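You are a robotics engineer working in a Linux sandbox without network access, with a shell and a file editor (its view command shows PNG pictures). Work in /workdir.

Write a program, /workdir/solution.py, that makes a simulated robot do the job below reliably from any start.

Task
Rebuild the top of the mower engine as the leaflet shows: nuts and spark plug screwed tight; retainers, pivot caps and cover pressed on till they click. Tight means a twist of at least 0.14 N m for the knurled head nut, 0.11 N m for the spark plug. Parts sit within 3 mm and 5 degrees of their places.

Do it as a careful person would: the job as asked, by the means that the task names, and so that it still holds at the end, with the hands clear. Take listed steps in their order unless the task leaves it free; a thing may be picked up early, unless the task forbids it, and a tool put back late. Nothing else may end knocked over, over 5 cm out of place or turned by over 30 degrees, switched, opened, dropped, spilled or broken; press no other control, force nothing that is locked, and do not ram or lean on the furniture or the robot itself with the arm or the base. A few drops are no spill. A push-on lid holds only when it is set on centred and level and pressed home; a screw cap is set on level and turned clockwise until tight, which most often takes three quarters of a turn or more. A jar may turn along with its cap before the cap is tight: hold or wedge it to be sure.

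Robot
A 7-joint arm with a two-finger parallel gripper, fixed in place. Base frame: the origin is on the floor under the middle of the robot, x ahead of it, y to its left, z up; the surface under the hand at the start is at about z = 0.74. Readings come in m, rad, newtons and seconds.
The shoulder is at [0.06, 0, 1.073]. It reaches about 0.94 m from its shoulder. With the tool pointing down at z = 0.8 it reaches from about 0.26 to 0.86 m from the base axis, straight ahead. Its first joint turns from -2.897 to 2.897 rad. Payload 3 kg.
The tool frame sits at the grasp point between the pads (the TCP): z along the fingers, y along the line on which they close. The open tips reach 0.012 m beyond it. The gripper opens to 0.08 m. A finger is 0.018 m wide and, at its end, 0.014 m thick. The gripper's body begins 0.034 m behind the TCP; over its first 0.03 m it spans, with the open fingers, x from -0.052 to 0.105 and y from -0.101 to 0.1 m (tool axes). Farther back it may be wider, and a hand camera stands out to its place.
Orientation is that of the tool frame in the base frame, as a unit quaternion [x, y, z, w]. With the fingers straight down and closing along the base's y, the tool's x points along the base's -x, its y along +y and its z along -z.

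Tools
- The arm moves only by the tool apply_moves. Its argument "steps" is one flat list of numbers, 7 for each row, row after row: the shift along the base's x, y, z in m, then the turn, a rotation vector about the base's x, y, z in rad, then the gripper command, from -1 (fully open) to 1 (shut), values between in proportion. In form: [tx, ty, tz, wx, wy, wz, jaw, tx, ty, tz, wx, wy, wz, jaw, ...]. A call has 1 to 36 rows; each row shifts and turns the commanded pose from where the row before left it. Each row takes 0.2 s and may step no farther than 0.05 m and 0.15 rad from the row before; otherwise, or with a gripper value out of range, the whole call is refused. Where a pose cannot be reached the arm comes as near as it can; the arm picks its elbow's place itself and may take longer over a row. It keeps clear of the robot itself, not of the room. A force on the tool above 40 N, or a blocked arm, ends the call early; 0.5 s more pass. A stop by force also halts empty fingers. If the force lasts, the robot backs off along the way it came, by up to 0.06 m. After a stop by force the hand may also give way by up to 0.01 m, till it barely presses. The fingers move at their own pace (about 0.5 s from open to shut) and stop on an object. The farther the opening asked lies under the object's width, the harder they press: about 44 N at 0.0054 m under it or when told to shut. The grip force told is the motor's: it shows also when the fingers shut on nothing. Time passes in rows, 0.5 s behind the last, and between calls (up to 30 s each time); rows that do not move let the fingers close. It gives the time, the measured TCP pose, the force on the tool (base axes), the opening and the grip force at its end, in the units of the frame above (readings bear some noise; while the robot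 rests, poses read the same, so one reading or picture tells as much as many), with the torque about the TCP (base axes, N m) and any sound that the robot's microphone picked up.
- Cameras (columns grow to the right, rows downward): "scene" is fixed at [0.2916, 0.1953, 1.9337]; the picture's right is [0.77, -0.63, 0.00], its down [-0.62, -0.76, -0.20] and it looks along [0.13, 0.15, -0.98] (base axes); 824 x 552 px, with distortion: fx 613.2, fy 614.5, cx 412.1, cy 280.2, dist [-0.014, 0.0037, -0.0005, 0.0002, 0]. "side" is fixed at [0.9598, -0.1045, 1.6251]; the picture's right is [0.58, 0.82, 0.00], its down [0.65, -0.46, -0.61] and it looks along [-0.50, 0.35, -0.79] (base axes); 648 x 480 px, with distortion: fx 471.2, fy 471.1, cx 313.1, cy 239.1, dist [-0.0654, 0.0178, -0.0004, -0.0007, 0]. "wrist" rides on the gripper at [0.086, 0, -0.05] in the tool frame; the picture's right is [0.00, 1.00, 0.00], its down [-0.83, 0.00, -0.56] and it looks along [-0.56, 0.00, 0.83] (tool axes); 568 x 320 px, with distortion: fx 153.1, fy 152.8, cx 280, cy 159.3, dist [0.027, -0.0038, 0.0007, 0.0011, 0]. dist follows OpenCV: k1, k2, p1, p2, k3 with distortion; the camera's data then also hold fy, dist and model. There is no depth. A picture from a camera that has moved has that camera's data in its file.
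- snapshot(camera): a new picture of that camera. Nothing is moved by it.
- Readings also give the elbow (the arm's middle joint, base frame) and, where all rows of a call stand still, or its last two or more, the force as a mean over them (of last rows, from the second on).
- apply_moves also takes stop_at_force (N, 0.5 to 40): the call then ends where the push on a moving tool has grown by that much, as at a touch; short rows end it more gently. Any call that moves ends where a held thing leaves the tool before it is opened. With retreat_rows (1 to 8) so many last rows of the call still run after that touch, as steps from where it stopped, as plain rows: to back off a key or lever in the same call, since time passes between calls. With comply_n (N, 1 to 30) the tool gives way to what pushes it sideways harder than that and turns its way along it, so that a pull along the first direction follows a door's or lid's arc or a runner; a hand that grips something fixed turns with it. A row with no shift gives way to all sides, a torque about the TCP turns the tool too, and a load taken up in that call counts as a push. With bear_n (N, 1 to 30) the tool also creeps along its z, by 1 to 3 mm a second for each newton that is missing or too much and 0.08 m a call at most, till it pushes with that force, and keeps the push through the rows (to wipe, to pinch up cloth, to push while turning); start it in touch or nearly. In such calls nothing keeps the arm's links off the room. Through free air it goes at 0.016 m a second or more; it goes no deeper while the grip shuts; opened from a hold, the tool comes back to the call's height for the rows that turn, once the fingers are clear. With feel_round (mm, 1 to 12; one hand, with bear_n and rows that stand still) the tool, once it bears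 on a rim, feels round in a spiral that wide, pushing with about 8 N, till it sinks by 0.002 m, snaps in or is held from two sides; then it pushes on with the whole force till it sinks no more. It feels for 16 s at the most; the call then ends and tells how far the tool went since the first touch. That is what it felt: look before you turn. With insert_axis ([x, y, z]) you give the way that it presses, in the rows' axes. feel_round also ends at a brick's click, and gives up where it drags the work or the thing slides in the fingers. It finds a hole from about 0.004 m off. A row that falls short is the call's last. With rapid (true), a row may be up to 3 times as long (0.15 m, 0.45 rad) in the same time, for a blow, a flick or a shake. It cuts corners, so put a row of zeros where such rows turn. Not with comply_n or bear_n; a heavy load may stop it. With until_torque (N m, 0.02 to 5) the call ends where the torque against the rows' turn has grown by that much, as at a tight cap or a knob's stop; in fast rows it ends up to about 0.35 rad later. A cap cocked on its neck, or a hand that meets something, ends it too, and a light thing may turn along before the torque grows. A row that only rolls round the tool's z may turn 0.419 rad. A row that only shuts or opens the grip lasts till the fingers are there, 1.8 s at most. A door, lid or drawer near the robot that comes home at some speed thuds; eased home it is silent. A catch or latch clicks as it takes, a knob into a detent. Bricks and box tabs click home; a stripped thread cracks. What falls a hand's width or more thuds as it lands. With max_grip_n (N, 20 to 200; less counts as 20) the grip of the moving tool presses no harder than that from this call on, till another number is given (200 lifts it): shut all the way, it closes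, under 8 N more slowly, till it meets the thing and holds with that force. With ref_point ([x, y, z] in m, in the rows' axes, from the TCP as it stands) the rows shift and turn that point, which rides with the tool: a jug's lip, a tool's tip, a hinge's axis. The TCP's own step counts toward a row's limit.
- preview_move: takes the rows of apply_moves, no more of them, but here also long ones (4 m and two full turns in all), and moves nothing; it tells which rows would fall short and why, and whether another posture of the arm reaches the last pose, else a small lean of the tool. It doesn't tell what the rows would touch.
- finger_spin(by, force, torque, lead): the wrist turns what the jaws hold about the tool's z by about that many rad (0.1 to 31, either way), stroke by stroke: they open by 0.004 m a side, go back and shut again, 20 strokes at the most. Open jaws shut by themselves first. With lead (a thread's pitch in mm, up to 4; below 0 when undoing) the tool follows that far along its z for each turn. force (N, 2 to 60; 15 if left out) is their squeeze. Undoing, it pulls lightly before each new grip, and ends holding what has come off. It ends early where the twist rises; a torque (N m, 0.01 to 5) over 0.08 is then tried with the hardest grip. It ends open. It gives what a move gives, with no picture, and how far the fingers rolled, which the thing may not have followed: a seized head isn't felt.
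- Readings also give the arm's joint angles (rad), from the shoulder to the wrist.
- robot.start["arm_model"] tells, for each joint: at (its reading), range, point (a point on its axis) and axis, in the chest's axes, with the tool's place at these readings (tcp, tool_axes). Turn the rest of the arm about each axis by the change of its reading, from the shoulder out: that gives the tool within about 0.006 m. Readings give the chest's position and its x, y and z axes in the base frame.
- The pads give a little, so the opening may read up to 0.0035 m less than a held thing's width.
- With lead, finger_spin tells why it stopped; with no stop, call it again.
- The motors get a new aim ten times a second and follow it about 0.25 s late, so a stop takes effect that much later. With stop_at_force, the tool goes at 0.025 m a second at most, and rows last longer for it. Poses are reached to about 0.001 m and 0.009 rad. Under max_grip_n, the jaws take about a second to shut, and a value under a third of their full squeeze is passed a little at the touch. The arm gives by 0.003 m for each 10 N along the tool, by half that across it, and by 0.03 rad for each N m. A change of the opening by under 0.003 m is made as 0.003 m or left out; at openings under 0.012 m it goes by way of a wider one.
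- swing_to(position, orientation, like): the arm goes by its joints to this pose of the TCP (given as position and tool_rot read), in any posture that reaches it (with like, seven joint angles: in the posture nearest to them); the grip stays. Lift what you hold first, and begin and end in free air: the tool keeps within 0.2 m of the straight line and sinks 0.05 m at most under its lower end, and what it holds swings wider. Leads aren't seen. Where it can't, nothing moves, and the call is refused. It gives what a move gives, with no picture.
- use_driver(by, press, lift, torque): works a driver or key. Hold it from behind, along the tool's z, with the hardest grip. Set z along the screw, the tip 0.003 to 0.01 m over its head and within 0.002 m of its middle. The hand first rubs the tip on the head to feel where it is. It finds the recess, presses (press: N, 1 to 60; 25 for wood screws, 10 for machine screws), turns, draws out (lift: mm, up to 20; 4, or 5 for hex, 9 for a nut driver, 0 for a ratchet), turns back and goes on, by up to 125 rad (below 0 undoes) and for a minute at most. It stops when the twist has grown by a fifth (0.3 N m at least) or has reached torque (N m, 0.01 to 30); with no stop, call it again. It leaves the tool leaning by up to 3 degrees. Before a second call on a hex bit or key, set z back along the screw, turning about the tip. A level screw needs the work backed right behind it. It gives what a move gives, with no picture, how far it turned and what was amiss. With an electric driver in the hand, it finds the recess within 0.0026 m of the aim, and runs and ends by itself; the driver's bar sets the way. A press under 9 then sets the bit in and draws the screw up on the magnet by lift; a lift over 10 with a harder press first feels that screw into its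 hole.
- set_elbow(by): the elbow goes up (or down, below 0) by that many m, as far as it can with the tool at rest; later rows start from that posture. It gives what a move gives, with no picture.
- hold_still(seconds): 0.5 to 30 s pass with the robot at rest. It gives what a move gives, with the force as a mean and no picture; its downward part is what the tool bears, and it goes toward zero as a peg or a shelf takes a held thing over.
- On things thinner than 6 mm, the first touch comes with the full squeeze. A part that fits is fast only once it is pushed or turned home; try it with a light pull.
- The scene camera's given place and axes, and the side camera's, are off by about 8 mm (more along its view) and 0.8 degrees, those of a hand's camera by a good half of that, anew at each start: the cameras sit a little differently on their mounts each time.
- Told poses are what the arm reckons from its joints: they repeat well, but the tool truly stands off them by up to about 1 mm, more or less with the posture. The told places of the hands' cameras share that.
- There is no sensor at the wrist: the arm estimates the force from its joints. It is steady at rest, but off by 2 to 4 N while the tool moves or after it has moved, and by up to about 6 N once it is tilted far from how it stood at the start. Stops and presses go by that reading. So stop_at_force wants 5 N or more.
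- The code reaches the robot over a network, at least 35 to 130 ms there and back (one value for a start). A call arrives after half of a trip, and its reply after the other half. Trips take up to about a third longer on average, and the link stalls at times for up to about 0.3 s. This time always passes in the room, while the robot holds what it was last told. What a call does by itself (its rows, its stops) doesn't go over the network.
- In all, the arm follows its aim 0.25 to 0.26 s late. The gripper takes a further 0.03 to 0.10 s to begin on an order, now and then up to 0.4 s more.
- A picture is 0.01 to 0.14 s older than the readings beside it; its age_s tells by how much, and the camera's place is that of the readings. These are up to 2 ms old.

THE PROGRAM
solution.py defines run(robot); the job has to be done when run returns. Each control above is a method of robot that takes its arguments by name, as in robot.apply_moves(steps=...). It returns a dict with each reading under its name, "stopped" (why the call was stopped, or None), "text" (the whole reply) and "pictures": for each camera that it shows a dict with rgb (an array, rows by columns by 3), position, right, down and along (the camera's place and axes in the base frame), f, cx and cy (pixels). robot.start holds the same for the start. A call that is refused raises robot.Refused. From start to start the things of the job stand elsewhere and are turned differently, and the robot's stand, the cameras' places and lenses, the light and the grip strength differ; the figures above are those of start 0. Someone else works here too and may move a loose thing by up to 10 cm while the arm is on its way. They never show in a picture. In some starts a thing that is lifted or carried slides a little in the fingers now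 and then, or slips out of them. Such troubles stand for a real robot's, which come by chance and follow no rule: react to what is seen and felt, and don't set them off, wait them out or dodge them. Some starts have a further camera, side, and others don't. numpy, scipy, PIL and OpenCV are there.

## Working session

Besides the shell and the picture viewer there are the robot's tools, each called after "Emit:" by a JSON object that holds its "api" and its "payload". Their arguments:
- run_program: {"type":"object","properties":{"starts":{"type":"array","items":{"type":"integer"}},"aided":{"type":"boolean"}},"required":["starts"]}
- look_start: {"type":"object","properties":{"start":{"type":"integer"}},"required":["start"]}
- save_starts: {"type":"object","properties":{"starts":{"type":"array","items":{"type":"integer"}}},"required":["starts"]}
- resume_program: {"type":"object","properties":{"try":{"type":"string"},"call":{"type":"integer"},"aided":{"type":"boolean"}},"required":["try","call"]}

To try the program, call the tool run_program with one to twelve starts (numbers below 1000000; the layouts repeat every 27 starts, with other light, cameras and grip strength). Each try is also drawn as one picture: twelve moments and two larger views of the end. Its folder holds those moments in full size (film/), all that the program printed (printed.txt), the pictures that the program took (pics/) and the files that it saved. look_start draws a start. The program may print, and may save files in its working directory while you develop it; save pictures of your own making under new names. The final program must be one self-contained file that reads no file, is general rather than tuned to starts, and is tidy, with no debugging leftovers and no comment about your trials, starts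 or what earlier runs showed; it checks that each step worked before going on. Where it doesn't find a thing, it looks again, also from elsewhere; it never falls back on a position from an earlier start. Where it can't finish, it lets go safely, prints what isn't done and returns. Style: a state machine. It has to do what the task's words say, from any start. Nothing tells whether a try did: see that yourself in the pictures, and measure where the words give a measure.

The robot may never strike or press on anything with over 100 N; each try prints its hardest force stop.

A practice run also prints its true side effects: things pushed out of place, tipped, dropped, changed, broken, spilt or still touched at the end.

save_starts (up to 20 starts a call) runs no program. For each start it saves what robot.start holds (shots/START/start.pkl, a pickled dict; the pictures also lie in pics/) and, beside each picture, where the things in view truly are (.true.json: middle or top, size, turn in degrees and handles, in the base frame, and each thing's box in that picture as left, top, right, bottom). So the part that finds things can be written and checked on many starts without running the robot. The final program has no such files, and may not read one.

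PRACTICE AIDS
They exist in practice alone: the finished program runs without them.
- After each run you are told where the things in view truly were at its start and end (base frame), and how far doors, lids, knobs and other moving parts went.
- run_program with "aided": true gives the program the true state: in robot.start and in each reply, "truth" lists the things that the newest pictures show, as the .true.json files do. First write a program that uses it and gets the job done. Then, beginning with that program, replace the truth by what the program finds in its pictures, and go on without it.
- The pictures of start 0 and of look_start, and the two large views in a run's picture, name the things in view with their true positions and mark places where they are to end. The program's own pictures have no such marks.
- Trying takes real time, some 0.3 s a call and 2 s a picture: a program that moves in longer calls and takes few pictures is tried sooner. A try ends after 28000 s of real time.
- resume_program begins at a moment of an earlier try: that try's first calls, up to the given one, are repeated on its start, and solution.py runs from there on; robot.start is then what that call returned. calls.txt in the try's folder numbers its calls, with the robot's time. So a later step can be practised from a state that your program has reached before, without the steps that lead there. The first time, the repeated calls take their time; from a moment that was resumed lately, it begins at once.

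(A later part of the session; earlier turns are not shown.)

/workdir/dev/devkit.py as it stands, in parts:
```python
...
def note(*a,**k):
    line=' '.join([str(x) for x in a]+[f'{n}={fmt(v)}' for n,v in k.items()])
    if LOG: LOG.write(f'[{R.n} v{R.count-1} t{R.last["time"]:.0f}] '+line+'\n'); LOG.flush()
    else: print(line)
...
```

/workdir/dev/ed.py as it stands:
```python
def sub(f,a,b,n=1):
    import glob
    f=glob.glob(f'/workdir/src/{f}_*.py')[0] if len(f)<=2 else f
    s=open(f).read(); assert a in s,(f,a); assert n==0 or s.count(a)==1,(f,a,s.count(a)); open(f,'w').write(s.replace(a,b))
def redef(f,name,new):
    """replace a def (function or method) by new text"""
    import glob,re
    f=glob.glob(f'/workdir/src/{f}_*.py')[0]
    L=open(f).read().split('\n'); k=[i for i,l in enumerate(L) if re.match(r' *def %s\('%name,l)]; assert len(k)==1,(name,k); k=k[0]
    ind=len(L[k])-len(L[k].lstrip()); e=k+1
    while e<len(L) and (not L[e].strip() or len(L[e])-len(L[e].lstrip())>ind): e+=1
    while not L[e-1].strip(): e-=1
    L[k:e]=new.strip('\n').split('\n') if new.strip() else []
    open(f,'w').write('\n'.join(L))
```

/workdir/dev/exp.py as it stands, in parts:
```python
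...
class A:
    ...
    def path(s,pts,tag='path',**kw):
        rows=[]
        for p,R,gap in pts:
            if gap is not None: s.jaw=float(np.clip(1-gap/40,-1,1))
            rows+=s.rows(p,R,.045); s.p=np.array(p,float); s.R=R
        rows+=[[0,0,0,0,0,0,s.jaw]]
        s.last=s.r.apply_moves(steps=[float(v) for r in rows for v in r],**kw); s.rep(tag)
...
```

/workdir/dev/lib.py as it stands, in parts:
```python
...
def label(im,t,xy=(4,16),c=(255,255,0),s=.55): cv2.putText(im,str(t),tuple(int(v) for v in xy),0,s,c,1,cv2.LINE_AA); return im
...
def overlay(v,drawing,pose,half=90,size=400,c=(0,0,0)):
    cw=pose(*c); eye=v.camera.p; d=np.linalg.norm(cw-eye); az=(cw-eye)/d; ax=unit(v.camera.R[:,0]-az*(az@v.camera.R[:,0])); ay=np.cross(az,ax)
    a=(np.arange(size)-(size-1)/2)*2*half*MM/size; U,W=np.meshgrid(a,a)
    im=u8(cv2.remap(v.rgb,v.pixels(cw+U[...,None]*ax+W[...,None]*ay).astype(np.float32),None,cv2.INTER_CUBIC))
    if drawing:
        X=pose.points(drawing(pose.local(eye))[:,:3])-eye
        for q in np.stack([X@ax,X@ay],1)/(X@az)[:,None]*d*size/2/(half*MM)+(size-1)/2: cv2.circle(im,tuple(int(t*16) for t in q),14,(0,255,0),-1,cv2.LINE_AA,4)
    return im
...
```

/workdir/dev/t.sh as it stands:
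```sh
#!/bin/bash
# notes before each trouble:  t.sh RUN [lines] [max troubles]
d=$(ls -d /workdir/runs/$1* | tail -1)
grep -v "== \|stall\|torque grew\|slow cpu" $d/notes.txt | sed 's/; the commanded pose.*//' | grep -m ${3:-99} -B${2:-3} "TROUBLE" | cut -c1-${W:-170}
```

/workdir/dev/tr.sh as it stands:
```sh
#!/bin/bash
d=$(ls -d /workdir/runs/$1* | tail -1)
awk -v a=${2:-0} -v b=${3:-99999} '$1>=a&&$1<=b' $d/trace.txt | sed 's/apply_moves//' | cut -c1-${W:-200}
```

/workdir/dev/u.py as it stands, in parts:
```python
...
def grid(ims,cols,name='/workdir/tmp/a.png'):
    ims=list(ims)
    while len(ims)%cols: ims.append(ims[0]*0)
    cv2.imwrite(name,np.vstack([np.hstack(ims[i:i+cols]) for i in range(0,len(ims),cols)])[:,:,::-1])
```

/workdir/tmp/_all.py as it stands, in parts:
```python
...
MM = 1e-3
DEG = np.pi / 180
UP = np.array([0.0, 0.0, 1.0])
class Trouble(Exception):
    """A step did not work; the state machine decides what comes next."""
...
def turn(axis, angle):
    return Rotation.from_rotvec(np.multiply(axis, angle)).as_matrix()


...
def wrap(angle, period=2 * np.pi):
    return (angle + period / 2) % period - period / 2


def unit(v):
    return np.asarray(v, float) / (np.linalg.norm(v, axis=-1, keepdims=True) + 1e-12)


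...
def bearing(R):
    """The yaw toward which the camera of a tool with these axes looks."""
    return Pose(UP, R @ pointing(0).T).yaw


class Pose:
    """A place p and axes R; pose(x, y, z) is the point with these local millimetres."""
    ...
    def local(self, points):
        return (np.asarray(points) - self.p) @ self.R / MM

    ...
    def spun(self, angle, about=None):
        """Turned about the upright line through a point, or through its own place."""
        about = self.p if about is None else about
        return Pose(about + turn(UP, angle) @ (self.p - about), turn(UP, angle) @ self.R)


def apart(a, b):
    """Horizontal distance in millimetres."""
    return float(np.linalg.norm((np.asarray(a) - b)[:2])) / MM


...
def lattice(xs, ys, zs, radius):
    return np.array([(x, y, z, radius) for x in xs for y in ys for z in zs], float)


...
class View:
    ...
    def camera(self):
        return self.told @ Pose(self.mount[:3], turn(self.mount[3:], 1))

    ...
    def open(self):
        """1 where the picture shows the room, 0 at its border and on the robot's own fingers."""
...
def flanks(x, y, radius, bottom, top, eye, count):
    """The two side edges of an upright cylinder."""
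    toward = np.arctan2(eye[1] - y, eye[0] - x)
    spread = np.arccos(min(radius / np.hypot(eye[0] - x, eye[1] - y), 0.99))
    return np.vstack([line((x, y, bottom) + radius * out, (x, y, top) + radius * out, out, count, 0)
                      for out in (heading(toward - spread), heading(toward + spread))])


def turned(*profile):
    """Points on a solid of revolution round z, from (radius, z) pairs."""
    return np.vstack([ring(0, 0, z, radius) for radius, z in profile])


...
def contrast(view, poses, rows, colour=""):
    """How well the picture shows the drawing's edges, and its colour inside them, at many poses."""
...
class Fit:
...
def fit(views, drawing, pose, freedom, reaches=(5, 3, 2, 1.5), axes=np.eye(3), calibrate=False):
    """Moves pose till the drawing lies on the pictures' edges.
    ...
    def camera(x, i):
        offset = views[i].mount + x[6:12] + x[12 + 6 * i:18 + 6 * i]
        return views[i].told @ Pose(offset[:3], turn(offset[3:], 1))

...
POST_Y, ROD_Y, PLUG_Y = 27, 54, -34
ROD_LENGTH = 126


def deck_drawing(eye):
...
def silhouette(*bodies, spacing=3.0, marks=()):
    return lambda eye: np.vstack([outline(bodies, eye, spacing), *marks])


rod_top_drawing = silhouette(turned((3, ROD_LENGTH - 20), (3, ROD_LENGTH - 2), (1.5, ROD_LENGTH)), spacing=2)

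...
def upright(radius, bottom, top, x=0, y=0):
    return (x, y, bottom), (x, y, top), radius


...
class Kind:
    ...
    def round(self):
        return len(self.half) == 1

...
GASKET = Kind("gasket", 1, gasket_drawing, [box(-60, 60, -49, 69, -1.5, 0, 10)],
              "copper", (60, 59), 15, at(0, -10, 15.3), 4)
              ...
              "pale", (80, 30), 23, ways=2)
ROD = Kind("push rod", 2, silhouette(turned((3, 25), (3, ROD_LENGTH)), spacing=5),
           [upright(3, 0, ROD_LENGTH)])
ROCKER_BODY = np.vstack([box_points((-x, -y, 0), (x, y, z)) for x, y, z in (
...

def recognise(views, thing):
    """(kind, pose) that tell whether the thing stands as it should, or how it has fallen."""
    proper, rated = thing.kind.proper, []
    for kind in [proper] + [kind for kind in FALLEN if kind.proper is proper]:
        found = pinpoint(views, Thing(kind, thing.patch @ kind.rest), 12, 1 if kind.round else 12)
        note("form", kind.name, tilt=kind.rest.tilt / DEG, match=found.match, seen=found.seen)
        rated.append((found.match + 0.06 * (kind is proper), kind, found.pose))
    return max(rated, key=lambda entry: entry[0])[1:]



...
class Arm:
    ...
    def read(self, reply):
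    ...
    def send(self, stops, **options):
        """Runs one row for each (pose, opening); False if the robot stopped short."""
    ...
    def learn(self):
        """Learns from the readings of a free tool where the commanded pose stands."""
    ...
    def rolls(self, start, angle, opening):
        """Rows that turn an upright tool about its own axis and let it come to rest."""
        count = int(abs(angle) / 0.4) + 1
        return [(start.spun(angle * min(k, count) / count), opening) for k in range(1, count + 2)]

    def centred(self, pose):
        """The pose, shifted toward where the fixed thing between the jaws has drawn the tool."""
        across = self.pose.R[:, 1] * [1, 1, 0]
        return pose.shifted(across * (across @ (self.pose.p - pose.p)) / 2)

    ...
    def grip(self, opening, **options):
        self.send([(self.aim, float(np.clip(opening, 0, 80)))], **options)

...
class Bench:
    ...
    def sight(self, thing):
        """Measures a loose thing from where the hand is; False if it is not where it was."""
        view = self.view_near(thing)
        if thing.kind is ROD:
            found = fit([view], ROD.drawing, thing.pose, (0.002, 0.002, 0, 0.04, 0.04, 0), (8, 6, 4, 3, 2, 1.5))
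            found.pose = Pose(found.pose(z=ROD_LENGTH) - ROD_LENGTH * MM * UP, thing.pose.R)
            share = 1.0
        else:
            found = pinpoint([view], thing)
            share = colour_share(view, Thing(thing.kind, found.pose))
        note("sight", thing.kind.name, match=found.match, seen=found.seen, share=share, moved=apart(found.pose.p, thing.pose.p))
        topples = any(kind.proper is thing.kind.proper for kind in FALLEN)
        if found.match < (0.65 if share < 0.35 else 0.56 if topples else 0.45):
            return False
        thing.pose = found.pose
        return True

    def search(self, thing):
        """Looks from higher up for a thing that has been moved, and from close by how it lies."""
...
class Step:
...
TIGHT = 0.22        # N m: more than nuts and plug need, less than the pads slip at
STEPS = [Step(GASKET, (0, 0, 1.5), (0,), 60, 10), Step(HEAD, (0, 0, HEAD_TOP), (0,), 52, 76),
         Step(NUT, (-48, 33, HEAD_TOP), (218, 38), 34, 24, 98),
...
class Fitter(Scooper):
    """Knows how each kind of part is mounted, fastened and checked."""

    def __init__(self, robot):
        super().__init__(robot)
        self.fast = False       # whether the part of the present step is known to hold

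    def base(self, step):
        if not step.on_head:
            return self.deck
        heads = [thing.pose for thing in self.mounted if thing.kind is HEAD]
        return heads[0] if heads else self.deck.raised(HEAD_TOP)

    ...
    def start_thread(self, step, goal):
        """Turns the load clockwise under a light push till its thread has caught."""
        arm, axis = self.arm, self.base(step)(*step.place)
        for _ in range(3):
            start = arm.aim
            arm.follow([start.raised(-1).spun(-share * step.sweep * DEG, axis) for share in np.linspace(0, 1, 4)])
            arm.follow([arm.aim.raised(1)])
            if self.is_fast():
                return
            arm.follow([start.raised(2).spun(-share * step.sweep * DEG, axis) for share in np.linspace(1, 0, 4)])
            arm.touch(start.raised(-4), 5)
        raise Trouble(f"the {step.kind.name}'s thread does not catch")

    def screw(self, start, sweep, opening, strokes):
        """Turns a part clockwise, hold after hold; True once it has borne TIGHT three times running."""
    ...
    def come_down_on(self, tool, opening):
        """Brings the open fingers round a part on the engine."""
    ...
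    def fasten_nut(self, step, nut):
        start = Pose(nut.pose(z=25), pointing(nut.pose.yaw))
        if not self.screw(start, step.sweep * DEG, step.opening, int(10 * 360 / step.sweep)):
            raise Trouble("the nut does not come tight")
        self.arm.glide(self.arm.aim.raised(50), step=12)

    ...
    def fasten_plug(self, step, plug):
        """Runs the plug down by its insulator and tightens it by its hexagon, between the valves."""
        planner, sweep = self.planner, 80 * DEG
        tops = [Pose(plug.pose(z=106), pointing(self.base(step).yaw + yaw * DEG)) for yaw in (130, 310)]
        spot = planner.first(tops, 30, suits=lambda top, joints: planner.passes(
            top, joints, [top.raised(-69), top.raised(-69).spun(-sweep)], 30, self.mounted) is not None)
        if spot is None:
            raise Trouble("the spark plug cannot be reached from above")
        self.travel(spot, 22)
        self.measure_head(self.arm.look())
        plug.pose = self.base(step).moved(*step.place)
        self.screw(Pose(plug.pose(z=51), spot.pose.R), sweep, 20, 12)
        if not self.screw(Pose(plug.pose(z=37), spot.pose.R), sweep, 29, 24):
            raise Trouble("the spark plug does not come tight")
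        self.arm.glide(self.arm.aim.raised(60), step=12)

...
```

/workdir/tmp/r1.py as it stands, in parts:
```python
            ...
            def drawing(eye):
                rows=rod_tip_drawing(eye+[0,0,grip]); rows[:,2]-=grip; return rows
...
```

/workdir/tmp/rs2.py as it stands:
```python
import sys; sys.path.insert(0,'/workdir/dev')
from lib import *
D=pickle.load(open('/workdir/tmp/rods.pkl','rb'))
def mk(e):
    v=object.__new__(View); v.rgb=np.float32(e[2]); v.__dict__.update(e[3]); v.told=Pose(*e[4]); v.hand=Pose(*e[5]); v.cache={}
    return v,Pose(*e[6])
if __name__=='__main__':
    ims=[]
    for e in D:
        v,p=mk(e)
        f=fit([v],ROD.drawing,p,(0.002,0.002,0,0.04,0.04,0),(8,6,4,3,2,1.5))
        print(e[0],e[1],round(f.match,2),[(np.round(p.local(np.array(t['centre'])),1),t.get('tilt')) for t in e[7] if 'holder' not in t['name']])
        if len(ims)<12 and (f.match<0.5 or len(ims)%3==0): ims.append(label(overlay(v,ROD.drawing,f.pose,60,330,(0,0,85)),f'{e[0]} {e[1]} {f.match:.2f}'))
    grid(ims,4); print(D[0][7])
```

View /workdir/tmp/a.png

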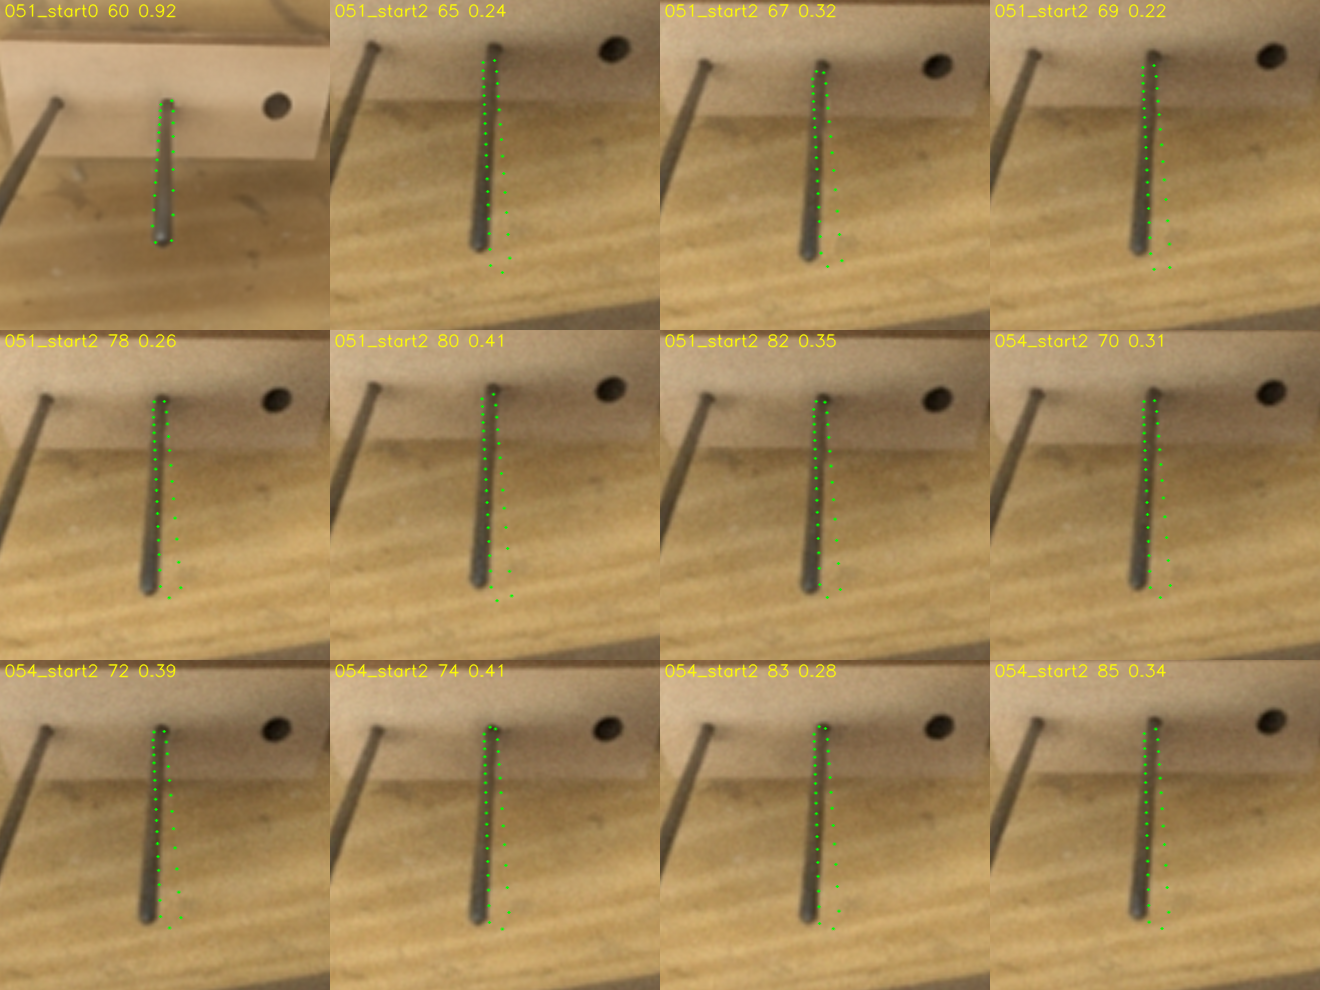

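```bash
cd /workdir && python - <<'E'
import sys; sys.path.insert(0,'/workdir/dev')
from ed import *
sub('e',"""ROD = Kind("push rod", 2, silhouette(turned((3, 25), (3, ROD_LENGTH)), spacing=5),
           [upright(3, 0, ROD_LENGTH)])""","""ROD = Kind("push rod", 2, silhouette(turned((3, 25), *ROD_END), spacing=2), [upright(3, 0, ROD_LENGTH)])""")
sub('e',"""ROD_LENGTH = 126
""","""ROD_LENGTH = 126
ROD_END = ((3, ROD_LENGTH - 3), (2.1, ROD_LENGTH - 0.9), (0.8, ROD_LENGTH))
""")
sub('e',"turned((3, ROD_LENGTH - 20), (3, ROD_LENGTH - 2), (1.5, ROD_LENGTH))","turned((3, ROD_LENGTH - 20), *ROD_END)")
sub('f','''def recognise(views, thing):''','''def pinpoint_rod(view, pose):
    """The fit of a rod that leans in its holder; its pose is that of an upright rod with the same top."""
    across = unit(np.cross(view.camera.p - pose.p, UP))
    poses = [Pose(pose.p + foot * across * MM, turn(np.cross(UP, top - foot * across), 1 / ROD_LENGTH) @ pose.R)
             for foot in np.arange(-6, 7, 2) for top in lattice(*[np.arange(-12, 12.1, 1.5)] * 2, (0,), 0)[:, :3]]
    eye = pose.local(view.camera.p)
    score = (contrast(view, poses, ROD.drawing(eye)) + contrast(view, poses, rod_top_drawing(eye)) / 2
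             - contrast(view, poses, flanks(0, 0, 3, ROD_LENGTH + 2, ROD_LENGTH + 10, eye, 4)) / 2)
    found = fit([view], ROD.drawing, poses[np.argmax(score)], (0.002, 0.002, 0, 0.03, 0.03, 0), (3, 2, 1.5))
    return replace(found, pose=Pose(found.pose(z=ROD_LENGTH) - ROD_LENGTH * MM * UP, pose.R))


def recognise(views, thing):''')
sub('i','''            found = fit([view], ROD.drawing, thing.pose, (0.002, 0.002, 0, 0.04, 0.04, 0), (8, 6, 4, 3, 2, 1.5))
            found.pose = Pose(found.pose(z=ROD_LENGTH) - ROD_LENGTH * MM * UP, thing.pose.R)
            share = 1.0
''','''            found, share = pinpoint_rod(view, thing.pose), 1.0
''')
E
cat > tmp/rs3.py <<'E'
from rs2 import *
import time
ims=[]
for e in D:
    v,p=mk(e); t0=time.time()
    f=pinpoint_rod(v,p)
    T=[t for t in e[7] if 'holder' not in t['name']]; t=min(T,key=lambda t:apart(t['centre'],p.p))
    print(e[0],e[1],round(f.match,2),p.local(f.pose.p)[:2].round(1),'centre rel',f.pose.local(np.array(t['centre']))[:2].round(1),t['tilt'],'%.1fs'%(time.time()-t0))
    if len(ims)<12 and e[1]%2: ims.append(label(overlay(v,rod_top_drawing,f.pose,60,330,(0,0,85)),f'{e[0]} {e[1]} {f.match:.2f}'))
grid(ims,4)
E
cd tmp && python rs3.py
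```

```text
051_start0 60 0.92 [ 4.3 -1. ] centre rel [-3.3  0.3] 2 0.2s
051_start0 64 0.96 [-3.6 -4. ] centre rel [2.3 1.5] 3 0.2s
051_start1 59 0.97 [ 4.1 -1.5] centre rel [-1.6  0.1] 2 0.2s
051_start1 62 0.98 [-1.4 -5.6] centre rel [2.  1.8] 2 0.2s
051_start1 63 1.0 [-0.5  4.7] centre rel [2.3 1.3] 2 0.2s
051_start2 65 0.97 [ 3.8 -2.8] centre rel [-2.   0.5] 2 0.2s
051_start2 67 0.96 [ 3.5 -3.1] centre rel [-1.8  0.7] 2 0.2s
051_start2 69 0.97 [ 3.6 -2.9] centre rel [-1.9  0.5] 2 0.2s
051_start2 78 0.96 [ 3.9 -1. ] centre rel [-2.1 -0. ] 2 0.2s
051_start2 80 1.0 [ 3.7 -1.2] centre rel [-2.   0.2] 2 0.2s
051_start2 82 0.97 [ 3.7 -1.8] centre rel [-2.   0.8] 2 0.2s
051_start2 91 0.95 [ 3.9 -1.2] centre rel [-2.   0.2] 2 0.2s
051_start7 57 0.96 [ 4.  -3.7] centre rel [-1.6  2.1] 2 0.2s
051_start7 61 0.96 [-0.3 -3.8] centre rel [0.2 0.7] 2 0.2s
054_start10 59 1.0 [ 4.1 -1.8] centre rel [-2.9  1.2] 2 0.2s
054_start10 60 0.97 [0.4 3.8] centre rel [-2.9  1.8] 2 0.2s
054_start10 63 0.93 [-3.4 -8.2] centre rel [1.6 6.5] 3 0.2s
054_start13 93 0.97 [ 4.9 -0.9] centre rel [-2.   0.5] 2 0.2s
054_start13 96 0.92 [-0.9 -4. ] centre rel [1.9 2.4] 2 0.2s
054_start14 66 0.95 [ 3.9 -1.7] centre rel [-2.3  0.5] 2 0.2s
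054_start14 69 0.93 [-4.4 -4. ] centre rel [1.7 1.5] 3 0.2s
054_start14 70 0.93 [-0.3  3.7] centre rel [1.8 1.3] 3 0.2s
054_start2 70 0.93 [ 3.9 -2. ] centre rel [-1.7 -0.1] 2 0.2s
054_start2 72 0.95 [ 3.9 -3. ] centre rel [-1.7  0.9] 2 0.2s
054_start2 74 0.97 [ 3.9 -2.9] centre rel [-1.7  0.8] 2 0.2s
054_start2 83 0.96 [ 4.8 -1.7] centre rel [-1.8  0.4] 2 0.2s
054_start2 85 0.96 [ 5.  -1.4] centre rel [-2.  0.] 2 0.2s
054_start2 87 0.95 [ 4.7 -1.2] centre rel [-1.8 -0.2] 2 0.2s
054_start2 96 0.97 [ 4.3 -1.8] centre rel [-1.6  0.5] 2 0.2s
054_start2 98 0.96 [ 4.7 -1.5] centre rel [-2.   0.3] 2 0.2s
054_start2 100 0.99 [ 4.5 -1.6] centre rel [-1.7  0.4] 2 0.2s
054_start2 109 0.97 [ 4.5 -1.1] centre rel [-1.8 -0.2] 2 0.2s
054_start3 62 1.0 [ 3.4 -1.4] centre rel [-1.2  1.4] 2 0.2s
054_start3 64 0.98 [ 3.2 -1.3] centre rel [-1.   1.2] 2 0.2s
054_start3 66 0.97 [ 3.3 -0.9] centre rel [-1.1  0.8] 2 0.2s
054_start3 69 0.95 [-5.9 -4.5] centre rel [4.1 2.5] 4 0.2s
054_start5 69 1.0 [ 3.5 -0.5] centre rel [-2.3  0.1] 2 0.2s
054_start5 72 0.94 [-4.3 -3.6] centre rel [2.8 1.9] 3 0.2s
054_start9 58 1.0 [ 3.3 -1.6] centre rel [-2.5  0.5] 2 0.2s
054_start9 61 0.93 [-3.  -4.6] centre rel [1.8 2.1] 3 0.2s
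054_start9 62 1.0 [-0.2  2.4] centre rel [1.8 1.5] 3 0.2s
```

```bash
cd /workdir && for d in runs/04[5-9]* runs/05[0-4]*; do python - "$d" <<'E'
import sys,re,os
d=sys.argv[1]
if not os.path.exists(d+'/notes.txt'): sys.exit()
n=0; out=[]; last=''
for l in open(d+'/notes.txt'):
    m=re.search(r'\] grip ([a-z ]+?) gap',l)
    if m: n+=1; last=m.group(1)
    if 'left the tool' in l: out.append(f'DROP#{n}:{last}@{l.split()[2]}')
    m=re.search(r'load ([a-z ]+?) held=([\d.]+) match=([\d.]+).*slide=([-\d.]+)',l)
    if m and float(m.group(3))>max(float(m.group(2))+.15,.45): out.append(f'slide#{n}:{m.group(1)}:{m.group(4)}')
    m=re.search(r'search ([a-z ]+?) moved=([\d.]+)',l)
    if m and float(m.group(2))>15: out.append(f'mv#{n}:{m.group(1)}:{m.group(2)}')
if n>=3: print(os.path.basename(d),n,out)
E
done
```

```text
045_start0 14 ['DROP#14:retainer@t551]']
045_start3 3 []
045_start4 9 []
046_start6 3 []
047_start0 6 ['DROP#4:nut@t325]']
047_start2 4 []
047_start3 4 []
047_start6 3 []
049_start3 4 []
049_start6 4 []
050_start3 11 []
050_start6 21 []
051_start0 23 ['DROP#2:retainer@t243]']
051_start1 22 ['DROP#2:cover@t141]']
051_start2 17 []
051_start4 3 ['slide#3:head:5.7', 'slide#3:head:5.3', 'DROP#3:head@t393]']
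051_start7 21 ['DROP#21:cover@t1923]']
051_start8 10 []
052_start10 7 ['DROP#1:head@t204]', 'DROP#3:head@t246]']
052_start13 7 ['DROP#1:head@t119]', 'DROP#2:rocker@t144]']
052_start17 4 []
052_start18 8 ['mv#2:retainer:98.4', 'DROP#6:nut@t1493]', 'mv#6:nut:30.5']
052_start2 4 []
052_start3 3 []
052_start5 6 []
052_start8 5 []
053_start14 11 ['mv#1:nut:46.5', 'mv#3:pivot cap:44.5', 'mv#5:spring:27.5', 'mv#7:nut:60.5', 'mv#8:pivot cap:88.7']
053_start3 9 ['mv#1:nut:58.1', 'mv#2:pivot cap:47.8', 'mv#4:spring:55.1', 'mv#7:nut:67.9', 'mv#8:pivot cap:38.2']
053_start6 11 ['mv#1:nut:64.3', 'mv#3:spring:62.1', 'mv#6:rocker:15.2', 'mv#7:nut:54.6', 'mv#10:pivot cap:108.9']
053_start9 12 ['mv#1:nut:65.6', 'mv#2:pivot cap:68.0', 'mv#6:spring:47.8', 'mv#8:rocker:16.1', 'mv#10:nut:64.9', 'mv#11:pivot cap:106.8']
054_start10 23 ['DROP#2:head@t235]']
054_start13 30 ['DROP#5:nut@t424]', 'mv#5:nut:16.0', 'DROP#7:nut@t686]', 'mv#7:nut:90.3', 'DROP#8:nut@t724]', 'mv#8:nut:24.6', 'slide#9:nut:1.62', 'mv#11:nut:67.0', 'DROP#19:retainer@t1901]', 'slide#20:retainer:4.2']
054_start14 24 ['mv#16:rocker:58.4']
054_start2 16 ['mv#1:cover:62.4']
054_start3 23 ['mv#3:nut:54.8']
054_start5 23 ['mv#3:retainer:59.4']
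054_start8 18 []
054_start9 17 ['mv#3:nut:84.0']
```

```bash
cd /workdir && for d in runs/04[5-9]* runs/05[0-4]*; do python - "$d" <<'E'
import sys,re,os
d=sys.argv[1]
if not os.path.exists(d+'/trace.txt'): sys.exit()
L=open(d+'/trace.txt').read().split('\n'); N=open(d+'/notes.txt').read().split('\n')
grips=[(int(re.match(r'\[(\d+)',l).group(1)),re.search(r'grip ([a-z ]+?) gap',l).group(1)) for l in N if re.search(r'\] grip ([a-z ]+?) gap',l)]
by={int(l.split()[0]):l for l in L if l}
def P(l): return [float(x) for x in re.search(r' p\[([^\]]*)\]',l).group(1).split(',')],float(re.search(r' t([\d.]+) p',l).group(1))
for n,l in by.items():
    if 'left the tool' in l:
        g=[x for x in grips if x[0]<n]
        if not g or g[-1][0] not in by: continue
        p0,t0=P(by[g[-1][0]]); p,t=P(l)
        print(os.path.basename(d),g[-1][1],'calls after',n-g[-1][0],l.split()[1],'dt %.1f'%(t-t0),'dz %.0f'%((p[2]-p0[2])*1e3),'dxy %.0f'%(1e3*((p[0]-p0[0])**2+(p[1]-p0[1])**2)**.5),re.search(r"'heard'.*?}",l).group(0)[:60] if 'heard' in l else '')
E
done
```

```text
045_start0 retainer calls after 1 apply_moves dt 1.5 dz 50 dxy 9 
046_start0 cover calls after 1 apply_moves dt 1.2 dz 49 dxy 8 
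047_start0 nut calls after 11 apply_moves dt 18.3 dz 230 dxy 212 
049_start0 cover calls after 36 apply_moves dt 61.8 dz 72 dxy 179 
051_start0 retainer calls after 1 apply_moves dt 1.2 dz 49 dxy 1 
051_start1 cover calls after 1 apply_moves dt 1.3 dz 45 dxy 1 
051_start4 head calls after 33 swing_to dt 88.1 dz 336 dxy 441 'heard': 'thud'}
051_start7 cover calls after 2 apply_moves dt 3.7 dz 190 dxy 1 'heard': 'thud', 'stopped in row 6': 'the held thing left th
052_start10 head calls after 1 apply_moves dt 1.6 dz 46 dxy 17 
052_start10 head calls after 2 apply_moves dt 3.3 dz 135 dxy 43 
052_start13 head calls after 2 apply_moves dt 4.3 dz 319 dxy 1 'heard': 'thud', 'stopped in row 9': 'the held thing left th
052_start13 rocker calls after 2 apply_moves dt 4.6 dz 325 dxy 42 'heard': 'thud', 'stopped in row 11': 'the held thing left t
052_start18 nut calls after 1 apply_moves dt 1.3 dz 49 dxy 0 
054_start10 head calls after 1 apply_moves dt 1.6 dz 51 dxy 0 
054_start13 nut calls after 2 apply_moves dt 4.0 dz 250 dxy 71 'heard': 'thud', 'stopped in row 8': 'the held thing left th
054_start13 nut calls after 3 swing_to dt 7.9 dz 325 dxy 249 'heard': 'thud'}
054_start13 nut calls after 1 apply_moves dt 1.4 dz 49 dxy 1 
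054_start13 retainer calls after 1 apply_moves dt 1.3 dz 44 dxy 8 
```

```bash
cd /workdir && cat tmp/tq.py; python tmp/tq.py 054_start2 | cut -c1-700; grep -n "until_torque" runs/054_start2/trace.txt | sed -n 14,22p | cut -c1-420
```

```text
import re,sys,glob,numpy as np
for d in sorted(glob.glob('/workdir/runs/%s*'%sys.argv[1])):
    rows=[]
    for l in open(d+'/trace.txt'):
        m=re.search(r'^(\d+) (\S+) n(\d+) (.*?) t([\d.]+) p\[(.*?)\] F\[(.*?)\] T\[(.*?)\] g(\S+) (\S+)',l)
        rows.append((int(m[1]),m[4],eval(m[6]),eval(m[8])[2],float(m[9])*1e3,float(m[10]),'grew' in l))
    groups=[];last=-99
    for k,r in enumerate(rows):
        if 'until_torque' in r[1]:
            if r[0]-last>5: groups.append([])
            last=r[0]; groups[-1].append((rows[k-1][4],r[4],r[3]-rows[k+1][3],r[6],r[5]))
    print(d[-12:],'grip',groups[0][0][4] if groups else '')
    for g in groups:
        print('  ',len(g),' '.join(('%.0f%s'%(100*a[2],'*' if a[3] else '')) for a in g))
        if len(sys.argv)>2: print('      ',' '.join('%.1f/%.1f'%a[:2] for a in g))
s/054_start2 grip 35.0
   27 -8 3 0 -1* -1 -5 1 -3 3* -2 1 2 -1 -9 -2 -1 1 5 1 -1 1* 0 -3 -5 25* 16* 27*
   21 11 1 -2 8 -2 -2 -8 0 1* -1 -8* -5 -1* 10* 26* 9* 21* 25* 19 25* 28*
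   3 17* 21* 23*
   28 0 2* -1 0 3 -1 -6 -2 -1 1* -5 -1 -3 -1 2* -2 0 -2 -2 -2 1 -3 -15 27* 6* 17* 24* 24*
   17 2* -1 1* -2 3 1* 3* 9 -2 -1 0 1 2 10 23* 29* 7*
   12 1* -6 -2 4 -4 -2 -2 -2 -12 1 2 -1
   9 6 2* -1 -1 -7 15 15* 4* 30*
239:273 apply_moves n6 {'until_torque': 0.22} t483.0 p[0.7196, 0.0474, 0.9603] F[-2.1, -0.9, -0.9] T[-0.03, -0.29, 0.21] g0.016 34.1 q[0.187, 0.452, -0.131, 1.738, 0.072, 0.951, -0.501] 
243:277 apply_moves n6 {'until_torque': 0.22} t488.7 p[0.7198, 0.0475, 0.9604] F[-0.3, -0.6, 0.2] T[0.1, -0.18, 0.13] g0.016 34.7 q[0.185, 0.454, -0.129, 1.735, 0.072, 0.955, -0.499] 
247:281 apply_moves n6 {'until_torque': 0.22} t494.3 p[0.7198, 0.0475, 0.9605] F[-1.2, -1.4, 0.0] T[0.08, -0.14, 0.21] g0.016 35.4 q[0.188, 0.456, -0.134, 1.731, 0.073, 0.96, -0.503] 
251:285 apply_moves n6 {'until_torque': 0.22} t500.0 p[0.7201, 0.0476, 0.9609] F[-1.4, -1.4, 0.4] T[0.2, -0.25, 0.17] g0.016 34.9 q[0.194, 0.456, -0.138, 1.731, 0.073, 0.96, -0.499] 
255:289 apply_moves n6 {'until_torque': 0.22} t506.4 p[0.72, 0.0474, 0.9604] F[0.3, -0.3, -2.6] T[0.0, -0.18, 0.19] g0.016 34.5 q[0.194, 0.454, -0.138, 1.735, 0.073, 0.955, -0.503] 
259:293 apply_moves n6 {'until_torque': 0.22} t513.9 p[0.7202, 0.0477, 0.9604] F[4.5, 1.5, 0.1] T[-0.22, -0.26, 0.2] g0.016 34.8 q[0.195, 0.456, -0.141, 1.731, 0.075, 0.958, -0.492] 
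263:297 apply_moves n6 {'until_torque': 0.22} t520.4 p[0.7197, 0.0475, 0.9607] F[0.1, 0.2, 0.3] T[0.05, 0.01, -0.05] g0.0158 35.6 q[0.164, 0.452, -0.105, 1.737, 0.058, 0.953, -0.492] 
267:301 apply_moves n6 {'until_torque': 0.22} t525.6 p[0.7198, 0.0475, 0.961] F[-0.1, 0.4, -0.8] T[-0.12, -0.15, 0.11] g0.0158 35.7 q[-0.009, 0.454, 0.093, 1.731, -0.051, 0.96, -1.791] {'stopped': 'stopped in row 3: the torque grew by the amount asked; the commanded pose is now the measured one', 'stopped in row 3': 'the torque grew by the amount asked; the commanded pose is now the measured one'}
271:305 apply_moves n6 {'until_torque': 0.22} t530.5 p[0.7198, 0.0476, 0.9608] F[-1.4, -1.0, -0.1] T[0.02, -0.24, 0.27] g0.0168 34.8 q[0.159, 0.452, -0.098, 1.737, 0.051, 0.951, -0.483] 
```

```bash
cd /workdir && python tmp/tq.py 054 | cut -c1-200 | grep -v "^   [1-3] " | head -80
```

```text
/054_start10 grip 43.9
   27 0 1 2* 2* 1* 0* 1* -11 -2 -1 -2 -1 1 -2 -1 -1 2 -1 -2 2* -7 0* 3* 6 19* 28* -1*
   16 12 -1 2* 2* -2 0 2 -19 -2 1 -2 10 -7 14* -3* 22*
   26 -2 -3 -2 -3 -7* 0 -14 -2 5 2* 2 -1 -14 -4 0 -2 -1 -8 -5 0 20 1* -2 -13* 18* 14*
   17 2* 2* 12 5 -28 11 -5 2* 14 9 11 -2 -2 14 15* 5* 26*
   12 -5 6 -3 14 -3 -2 -2 1 -1 -2 -2* -11
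   8 1 -1 2 -4 -4 8* 16* 9*
/054_start13 grip 36.1
   27 4 -2* 5 2* 2 -1 0 -1 -12 -4 4 -2 -3 -1 -2 2* -4 -2 1 -3 -3 -8 2* -12 -5* 16* 24*
   21 0 -1 10 -3 -3 -4 -3 -3 -1* -1 6 5 3* 12* 27* 30* 21* 18* 17* 26* 28*
   28 2 -2 -12 -2 2 -2 -2 -1 2* -3 3* 0 -7 -1 4 -1 -1 1 3* 2* 2 9 1 1 4 16* 17* 32*
   18 5 -13 3 2 -9 3 2* 5 -2 -9 -4 1* 7 -4* 23* 13* 23* 24*
   12 2* 0 -2 -1 -4 -3 -3 1* 2 -2 0* 2
   11 2 0 -2 -6 -2 -2 1* 13* 23* 25* 20*
/054_start14 grip 34.9
   27 -1* 2* -2 -2 -2 1 -10 -2 -10 0 1* 2 7 -2 -2 -1 6 -3 -3 1 -2 -1 -1 1 11* 15* 16*
   15 -2 21 -5 6 11 -4 3 2 -10 -16 0* 3 19* 27* 5*
   26 -3 1* -1 2 3 -10 2* -4* -5 -2 0 -2 -3 -2 1 -1 -2 -1 -1 -1 -1 -1 -7 10* 6* 24*
   21 0 1 1 6 7 -4 -7 -8 14 2* 2 -14 11 -16 18* 21* 13* 11* 8* 18* 11*
   12 -1 2* 0 -2 -3 -3 -2 0 -1 2* -3 -2
   9 5 5 -1 -3 -1 1 -9* 18* 22*
s/054_start2 grip 35.0
   27 -8 3 0 -1* -1 -5 1 -3 3* -2 1 2 -1 -9 -2 -1 1 5 1 -1 1* 0 -3 -5 25* 16* 27*
   21 11 1 -2 8 -2 -2 -8 0 1* -1 -8* -5 -1* 10* 26* 9* 21* 25* 19 25* 28*
   28 0 2* -1 0 3 -1 -6 -2 -1 1* -5 -1 -3 -1 2* -2 0 -2 -2 -2 1 -3 -15 27* 6* 17* 24* 24*
   17 2* -1 1* -2 3 1* 3* 9 -2 -1 0 1 2 10 23* 29* 7*
   12 1* -6 -2 4 -4 -2 -2 -2 -12 1 2 -1
   9 6 2* -1 -1 -7 15 15* 4* 30*
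s/054_start3 grip 43.5
   24 1 -1 -6 -1 -2 -2 -2 -2 2 -2 -2 -2 -2 -5 -2 3 -2 -2 -3 -2 -2 -11* 2* 25*
   16 1 2 2* 2 0 2 -2 -2 -2 1 -5 4 3 -8* 21* 22*
   26 0* -4 0* -2 -2 3* -2 6 -2 2* -1 -1 0 -2 -2 0 1* -5 0 -2 -2 2 -3 -11* 1* 11*
   15 1* 1 0 1 0 0 2* 1 4 3 -8 1 6* 10* 15*
   12 -2* -1 0 0 -1 0 4 -2 -2 -3 -1 -10
   9 2 -3 2* -2 -2 -1 2* 28* 1*
s/054_start5 grip 31.0
   26 -10 -7 -2 1 4 -1 0 2* -3 -2 13 -2 8 3 -4 -2 -2 -2 0 -1 -2 14* -1 24* 13* 15*
   21 -1 0 11 5 -3 -15 -2 -2 1 -2 -3 -6 19* -6 0* 8* 8* 13* -13 -6 10*
   5 7* -6 11* 16* 8*
   25 -2 -2 -1 -8 13 -1 -2 -3 -3 -20 2 -12 -2 3 -1 -19 -2 -1 -13 11 -2 -1 12* 19* 10*
   16 15 2 3 3 -5* 13 0 -2 -2 -2 -2 -2 5 3* 39* 19*
   12 7 2* -2 0 2 5 -3 -2 -2 -2 -2 -1
   8 -2 -3 -2 6 -2 -16* 11* 15*
s/054_start8 grip 41.1
   24 -10 -2 -2 5 -5 2 3 2 -2 -2 -3 2 -1 -1 10 -2 4 -3 -3 -2 -1 -9* 14* 12*
   15 -8 4 1 5 1 -5 4 -4 -1 1 2 0 10* 1* -18*
   24 -3 10 1 -3 -2 9 -1 0 0 -1 4 -10 -11 6 -2 -5 -2 -2 -1 -2 9 14* -4* -1*
   19 1 9 3 9 -7 -5 6 -2 3 -3 -19 -1 -10* 11* 20* 14* -9* 29* 18*
s/054_start9 grip 44.2
   24 -10 -1 -5 -1 3* -10 -2 -2 3 10 -1 -2 0 -7 -1 1 4 0 -3* -1 1 -12* -4* -2*
   15 7 11 -6 6 -20 0 6 1 10 9 14 7 26* -11* -1*
   25 7 1 2 -1 2* -2 3* 16 1 -3 -1 4 -2 0 -4 -5 1 -2 -2 -1 -2 -3 -6* -19* 27*
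   15 6 4 9 11 -2 -4 -2 -1 -5 -3 1 4 14* 13* 9*
   12 13 -6 -2 -7 -2 0 -1 -2 -2 3 -2 1
   11 4 -9 1 7 2 3* 5* -1* 1* 1* 1*
```

```bash
cd /workdir && cp -r src tmp/src_054 && python - <<'E'
import sys; sys.path.insert(0,'/workdir/dev')
from ed import *
redef('j','screw','''    def screw(self, start, sweep, opening, turns, most):
        """Turns a part clockwise, hold after hold, by most turns at the most; True once it is tight.

        The torque reading is noisy, so it counts only when the part has had about the turns that
        its thread takes, and only if it passes TIGHT in several strokes.
        """
        arm, stalls = self.arm, []
        self.come_down_on(start, opening)
        for _ in range(int(most * 2 * np.pi / sweep)):
            arm.grip(arm.SHUT)
            start = arm.centred(start)
            held = arm.gap > 8
            arm.send(arm.rolls(start, -sweep, arm.SHUT), until_torque=TIGHT)
            if not held or arm.gap < 8 or (arm.stopped and not arm.stalled):
                raise Trouble("the fingers lost their hold while screwing")
            start = arm.centred(start)
            gone = wrap(bearing(start.R) - bearing(arm.pose.R) - sweep / 2) + sweep / 2
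            stalls.append(arm.stalled and (2 if gone < 45 * DEG else 1))
            self.turned += sweep / (2 * np.pi)
            note("stall", len(stalls), turned=self.turned, gone=gone / DEG, gap=arm.gap, twist=arm.twist) if arm.stalled else None
            arm.grip(opening)
            if (self.turned > turns and sum(stalls[-4:]) >= 7
                    or self.turned > turns + 1.5 and np.count_nonzero(stalls[-5:]) >= 3):
                return True
            if not arm.send([(start.spun(-gone), opening)] + arm.rolls(start.spun(-gone), gone, opening)):
                raise Trouble("the fingers met something while screwing")
            arm.learn()
        return False
''')
sub('j',"step.opening, int(10 * 360 / step.sweep)):","step.opening, NUT_TURNS, 11):")
sub('j',"sweep, 20, 12)","sweep, 20, PLUG_TURNS, 2.7 - self.turned)")
sub('j',"sweep, 29, 24):","sweep, 29, PLUG_TURNS, 5.5):")
sub('j',"STEPS = [Step(GASKET","NUT_TURNS, PLUG_TURNS = 6.3, 4.2\nSTEPS = [Step(GASKET")
sub('j','''is known to hold
''','''is known to hold
        self.turned = 0.0       # the turns that it has been given
''')
sub('j','''        arm, axis = self.arm, self.base(step)(*step.place)
        for _ in range(3):
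''','''        arm, axis, self.turned = self.arm, self.base(step)(*step.place), 0.0
        for _ in range(3):
''')
sub('j','''fastened and checked."""
''','''fastened and checked."""
    turned = 0.0  # DEVONLY
''')
E
grep -n "calibrate match" runs/05[1-4]*/notes.txt | awk '{print $1,$5}' | tr '\n' ' ' | sed 's/runs\///g; s/\/notes.txt//g; s/match=//g'; dev/t.sh 054_start14 6 1; dev/t.sh 054_start9 8 2; dev/tr.sh 054_start9 872 884 | cut -c1-330
```

```text
051_start0:2:[15 0.90 051_start0:4:[20 0.90 051_start1:2:[15 0.92 051_start1:4:[18 0.92 051_start2:2:[19 0.88 051_start2:4:[26 0.88 051_start4:2:[17 0.92 051_start4:4:[20 0.91 051_start5:2:[15 0.89 051_start5:4:[22 0.89 051_start7:2:[19 0.91 051_start7:4:[24 0.91 051_start8:2:[19 0.90 051_start8:4:[22 0.89 051_start9:2:[19 0.90 051_start9:4:[24 0.90 052_start10:2:[20 0.89 052_start10:4:[25 0.88 052_start13:2:[20 0.88 052_start13:4:[25 0.89 052_start17:2:[18 0.88 052_start17:4:[23 0.88 052_start18:2:[20 0.94 052_start18:4:[27 0.94 052_start2:2:[20 0.87 052_start2:4:[26 0.87 052_start3:2:[20 0.91 052_start3:4:[27 0.91 052_start5:2:[16 0.90 052_start5:4:[21 0.90 052_start8:2:[20 0.90 052_start8:4:[23 0.90 053_start14:1:[18 0.90 053_start14:3:[23 0.90 053_start3:1:[20 0.91 053_start3:3:[25 0.91 053_start6:1:[18 0.91 053_start6:3:[21 0.91 053_start9:1:[20 0.90 053_start9:3:[25 0.90 054_start10:2:[20 0.89 054_start10:4:[27 0.89 054_start13:2:[20 0.90 054_start13:4:[23 0.90 054_start14:2:[18 0.62 054_start14:6:[35 0.90 054_start14:8:[38 0.90 054_start2:2:[20 0.87 054_start2:4:[25 0.88 054_start3:2:[20 0.91 054_start3:4:[25 0.91 054_start5:2:[16 0.90 054_start5:4:[21 0.89 054_start8:2:[20 0.88 054_start8:4:[25 0.88 054_start9:2:[20 0.90 054_start9:4:[27 0.90 [18 v7 t29] calibrate match=0.62 mount=(0.44,4.5,6.1,0.96,4.3,-3.9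) z=898.7
[18 v7 t29] TROUBLE the engine block could not be measured 
[858 v69 t1470] head match=0.91 seen=0.23 at=(0.57,3.5,35.7) yaw=0.24
[860 v69 t1475] lower above=-0.10 off=(0.93,-0.74) force=(1.90,1.30,0.70)
[863 v70 t1478] inspect rocker None 0 match=0.75 seen=1.00 at=(0.12,-0.78,0.00) turn=-0.28 share=0.86
[867 v71 t1492] sight pivot cap match=0.96 seen=1.00 share=0.99 moved=1.28
[875 v71 t1502] grip pivot cap gap=13.7 force=44.3 miss=(-0.35,-0.00,-0.10) cost=0.00
[880 v71 t1519] swing refused a=(-2.3,0.88,2.3,2.5,-0.65,1.34,0.31) b=(-0.15,-0.27,0.00,2.3,0.00,1.08,-1.73)
[880 v71 t1519] swing refused a=(-2.3,0.88,2.3,2.5,-0.65,1.34,0.31) b=(-0.13,0.13,-0.00,1.77,0.00,1.25,-1.00)
[880 v71 t1519] swing refused a=(-2.3,0.88,2.3,2.5,-0.65,1.34,0.31) b=(-0.13,0.12,-0.00,1.68,0.00,1.35,-0.60)
[880 v71 t1519] TROUBLE the arm finds no way to swing 
872  n3  t1499.2 p[0.3442, -0.0727, 0.7598] F[-0.2, 0.0, 0.4] T[0.16, 0.1, 0.14] g0.0232 0.2 q[-1.105, 0.356, 0.517, 2.812, -1.463, 0.178, 0.843] 
873  n3  t1500.3 p[0.3441, -0.0727, 0.7598] F[0.8, 0.5, 0.2] T[0.0, 0.07, 0.06] g0.0232 0.1 q[-1.1, 0.358, 0.508, 2.808, -1.501, 0.173, 0.876] 
874  n3  t1501.5 p[0.3441, -0.0727, 0.7598] F[0.8, 0.7, 0.5] T[-0.01, 0.09, 0.06] g0.0232 0.1 q[-1.1, 0.358, 0.508, 2.808, -1.501, 0.173, 0.876] 
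875  n1  t1502.5 p[0.3437, -0.0722, 0.7598] F[0.9, 0.2, -0.3] T[0.0, 0.13, 0.04] g0.0137 44.3 q[-1.105, 0.36, 0.506, 2.81, -1.497, 0.164, 0.867] 
876  n6  t1504.3 p[0.3656, -0.0774, 0.8051] F[0.4, 0.6, -1.1] T[-0.09, 0.14, -0.01] g0.0137 44.2 q[-1.41, 0.145, 0.956, 2.923, -0.742, 0.178, 0.279] 
877  n4 {'stop_at_force': 12} t1506.2 p[0.3655, -0.0784, 0.8042] F[1.1, 0.6, 0.4] T[-0.14, 0.02, -0.02] g0.0137 43.8 q[-1.415, 0.155, 0.955, 2.918, -0.74, 0.185, 0.264] 
878  n36 {'stop_at_force': 12} t1514.3 p[0.3655, -0.0784, 0.9804] F[1.2, 1.0, -0.9] T[-0.09, 0.17, -0.08] g0.0137 44.1 q[-2.52, 0.942, 2.206, 2.848, -0.799, 1.133, 0.36] 
879  n12 {'stop_at_force': 12} t1517.3 p[0.366, -0.0784, 1.0245] F[1.1, -0.7, 0.0] T[0.07, 0.04, -0.16] g0.0137 43.7 q[-2.498, 1.025, 2.288, 2.78, -0.735, 1.279, 0.361] 
880  n7  t1519.3 p[0.4277, -0.0936, 1.0847] F[0.2, -0.5, 0.5] T[-0.07, -0.03, 0.09] g0.0137 44.2 q[-2.344, 0.88, 2.262, 2.513, -0.649, 1.34, 0.314] 
881  n13 {'stop_at_force': 20} t1522.8 p[0.4275, -0.0941, 1.1296] F[0.9, -0.9, -2.3] T[0.06, 0.21, -0.11] g0.0137 43.9 q[-2.328, 0.895, 2.325, 2.421, -0.604, 1.452, 0.307] 
882  n5  t1524.5 p[0.4285, -0.0942, 1.1299] F[0.2, 0.0, -1.4] T[-0.06, 0.09, -0.07] g0.0137 44.4 q[-2.327, 0.892, 2.323, 2.419, -0.604, 1.452, 0.305] 
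883 swing_to n0  t1529.1 p[0.6567, -0.0577, 1.1703] F[1.1, -0.4, -1.8] T[0.14, 0.13, -0.04] g0.0137 44.4 q[-0.15, 0.115, 0.056, 1.667, -0.005, 1.356, -0.977] 
884 swing_to n0  t1531.0 p[0.514, -0.0668, 1.0839] F[2.1, 1.0, -0.3] T[-0.09, 0.16, 0.1] g0.0139 44.0 q[-0.152, -0.276, 0.007, 2.339, -0.003, 1.077, -1.73] 
```

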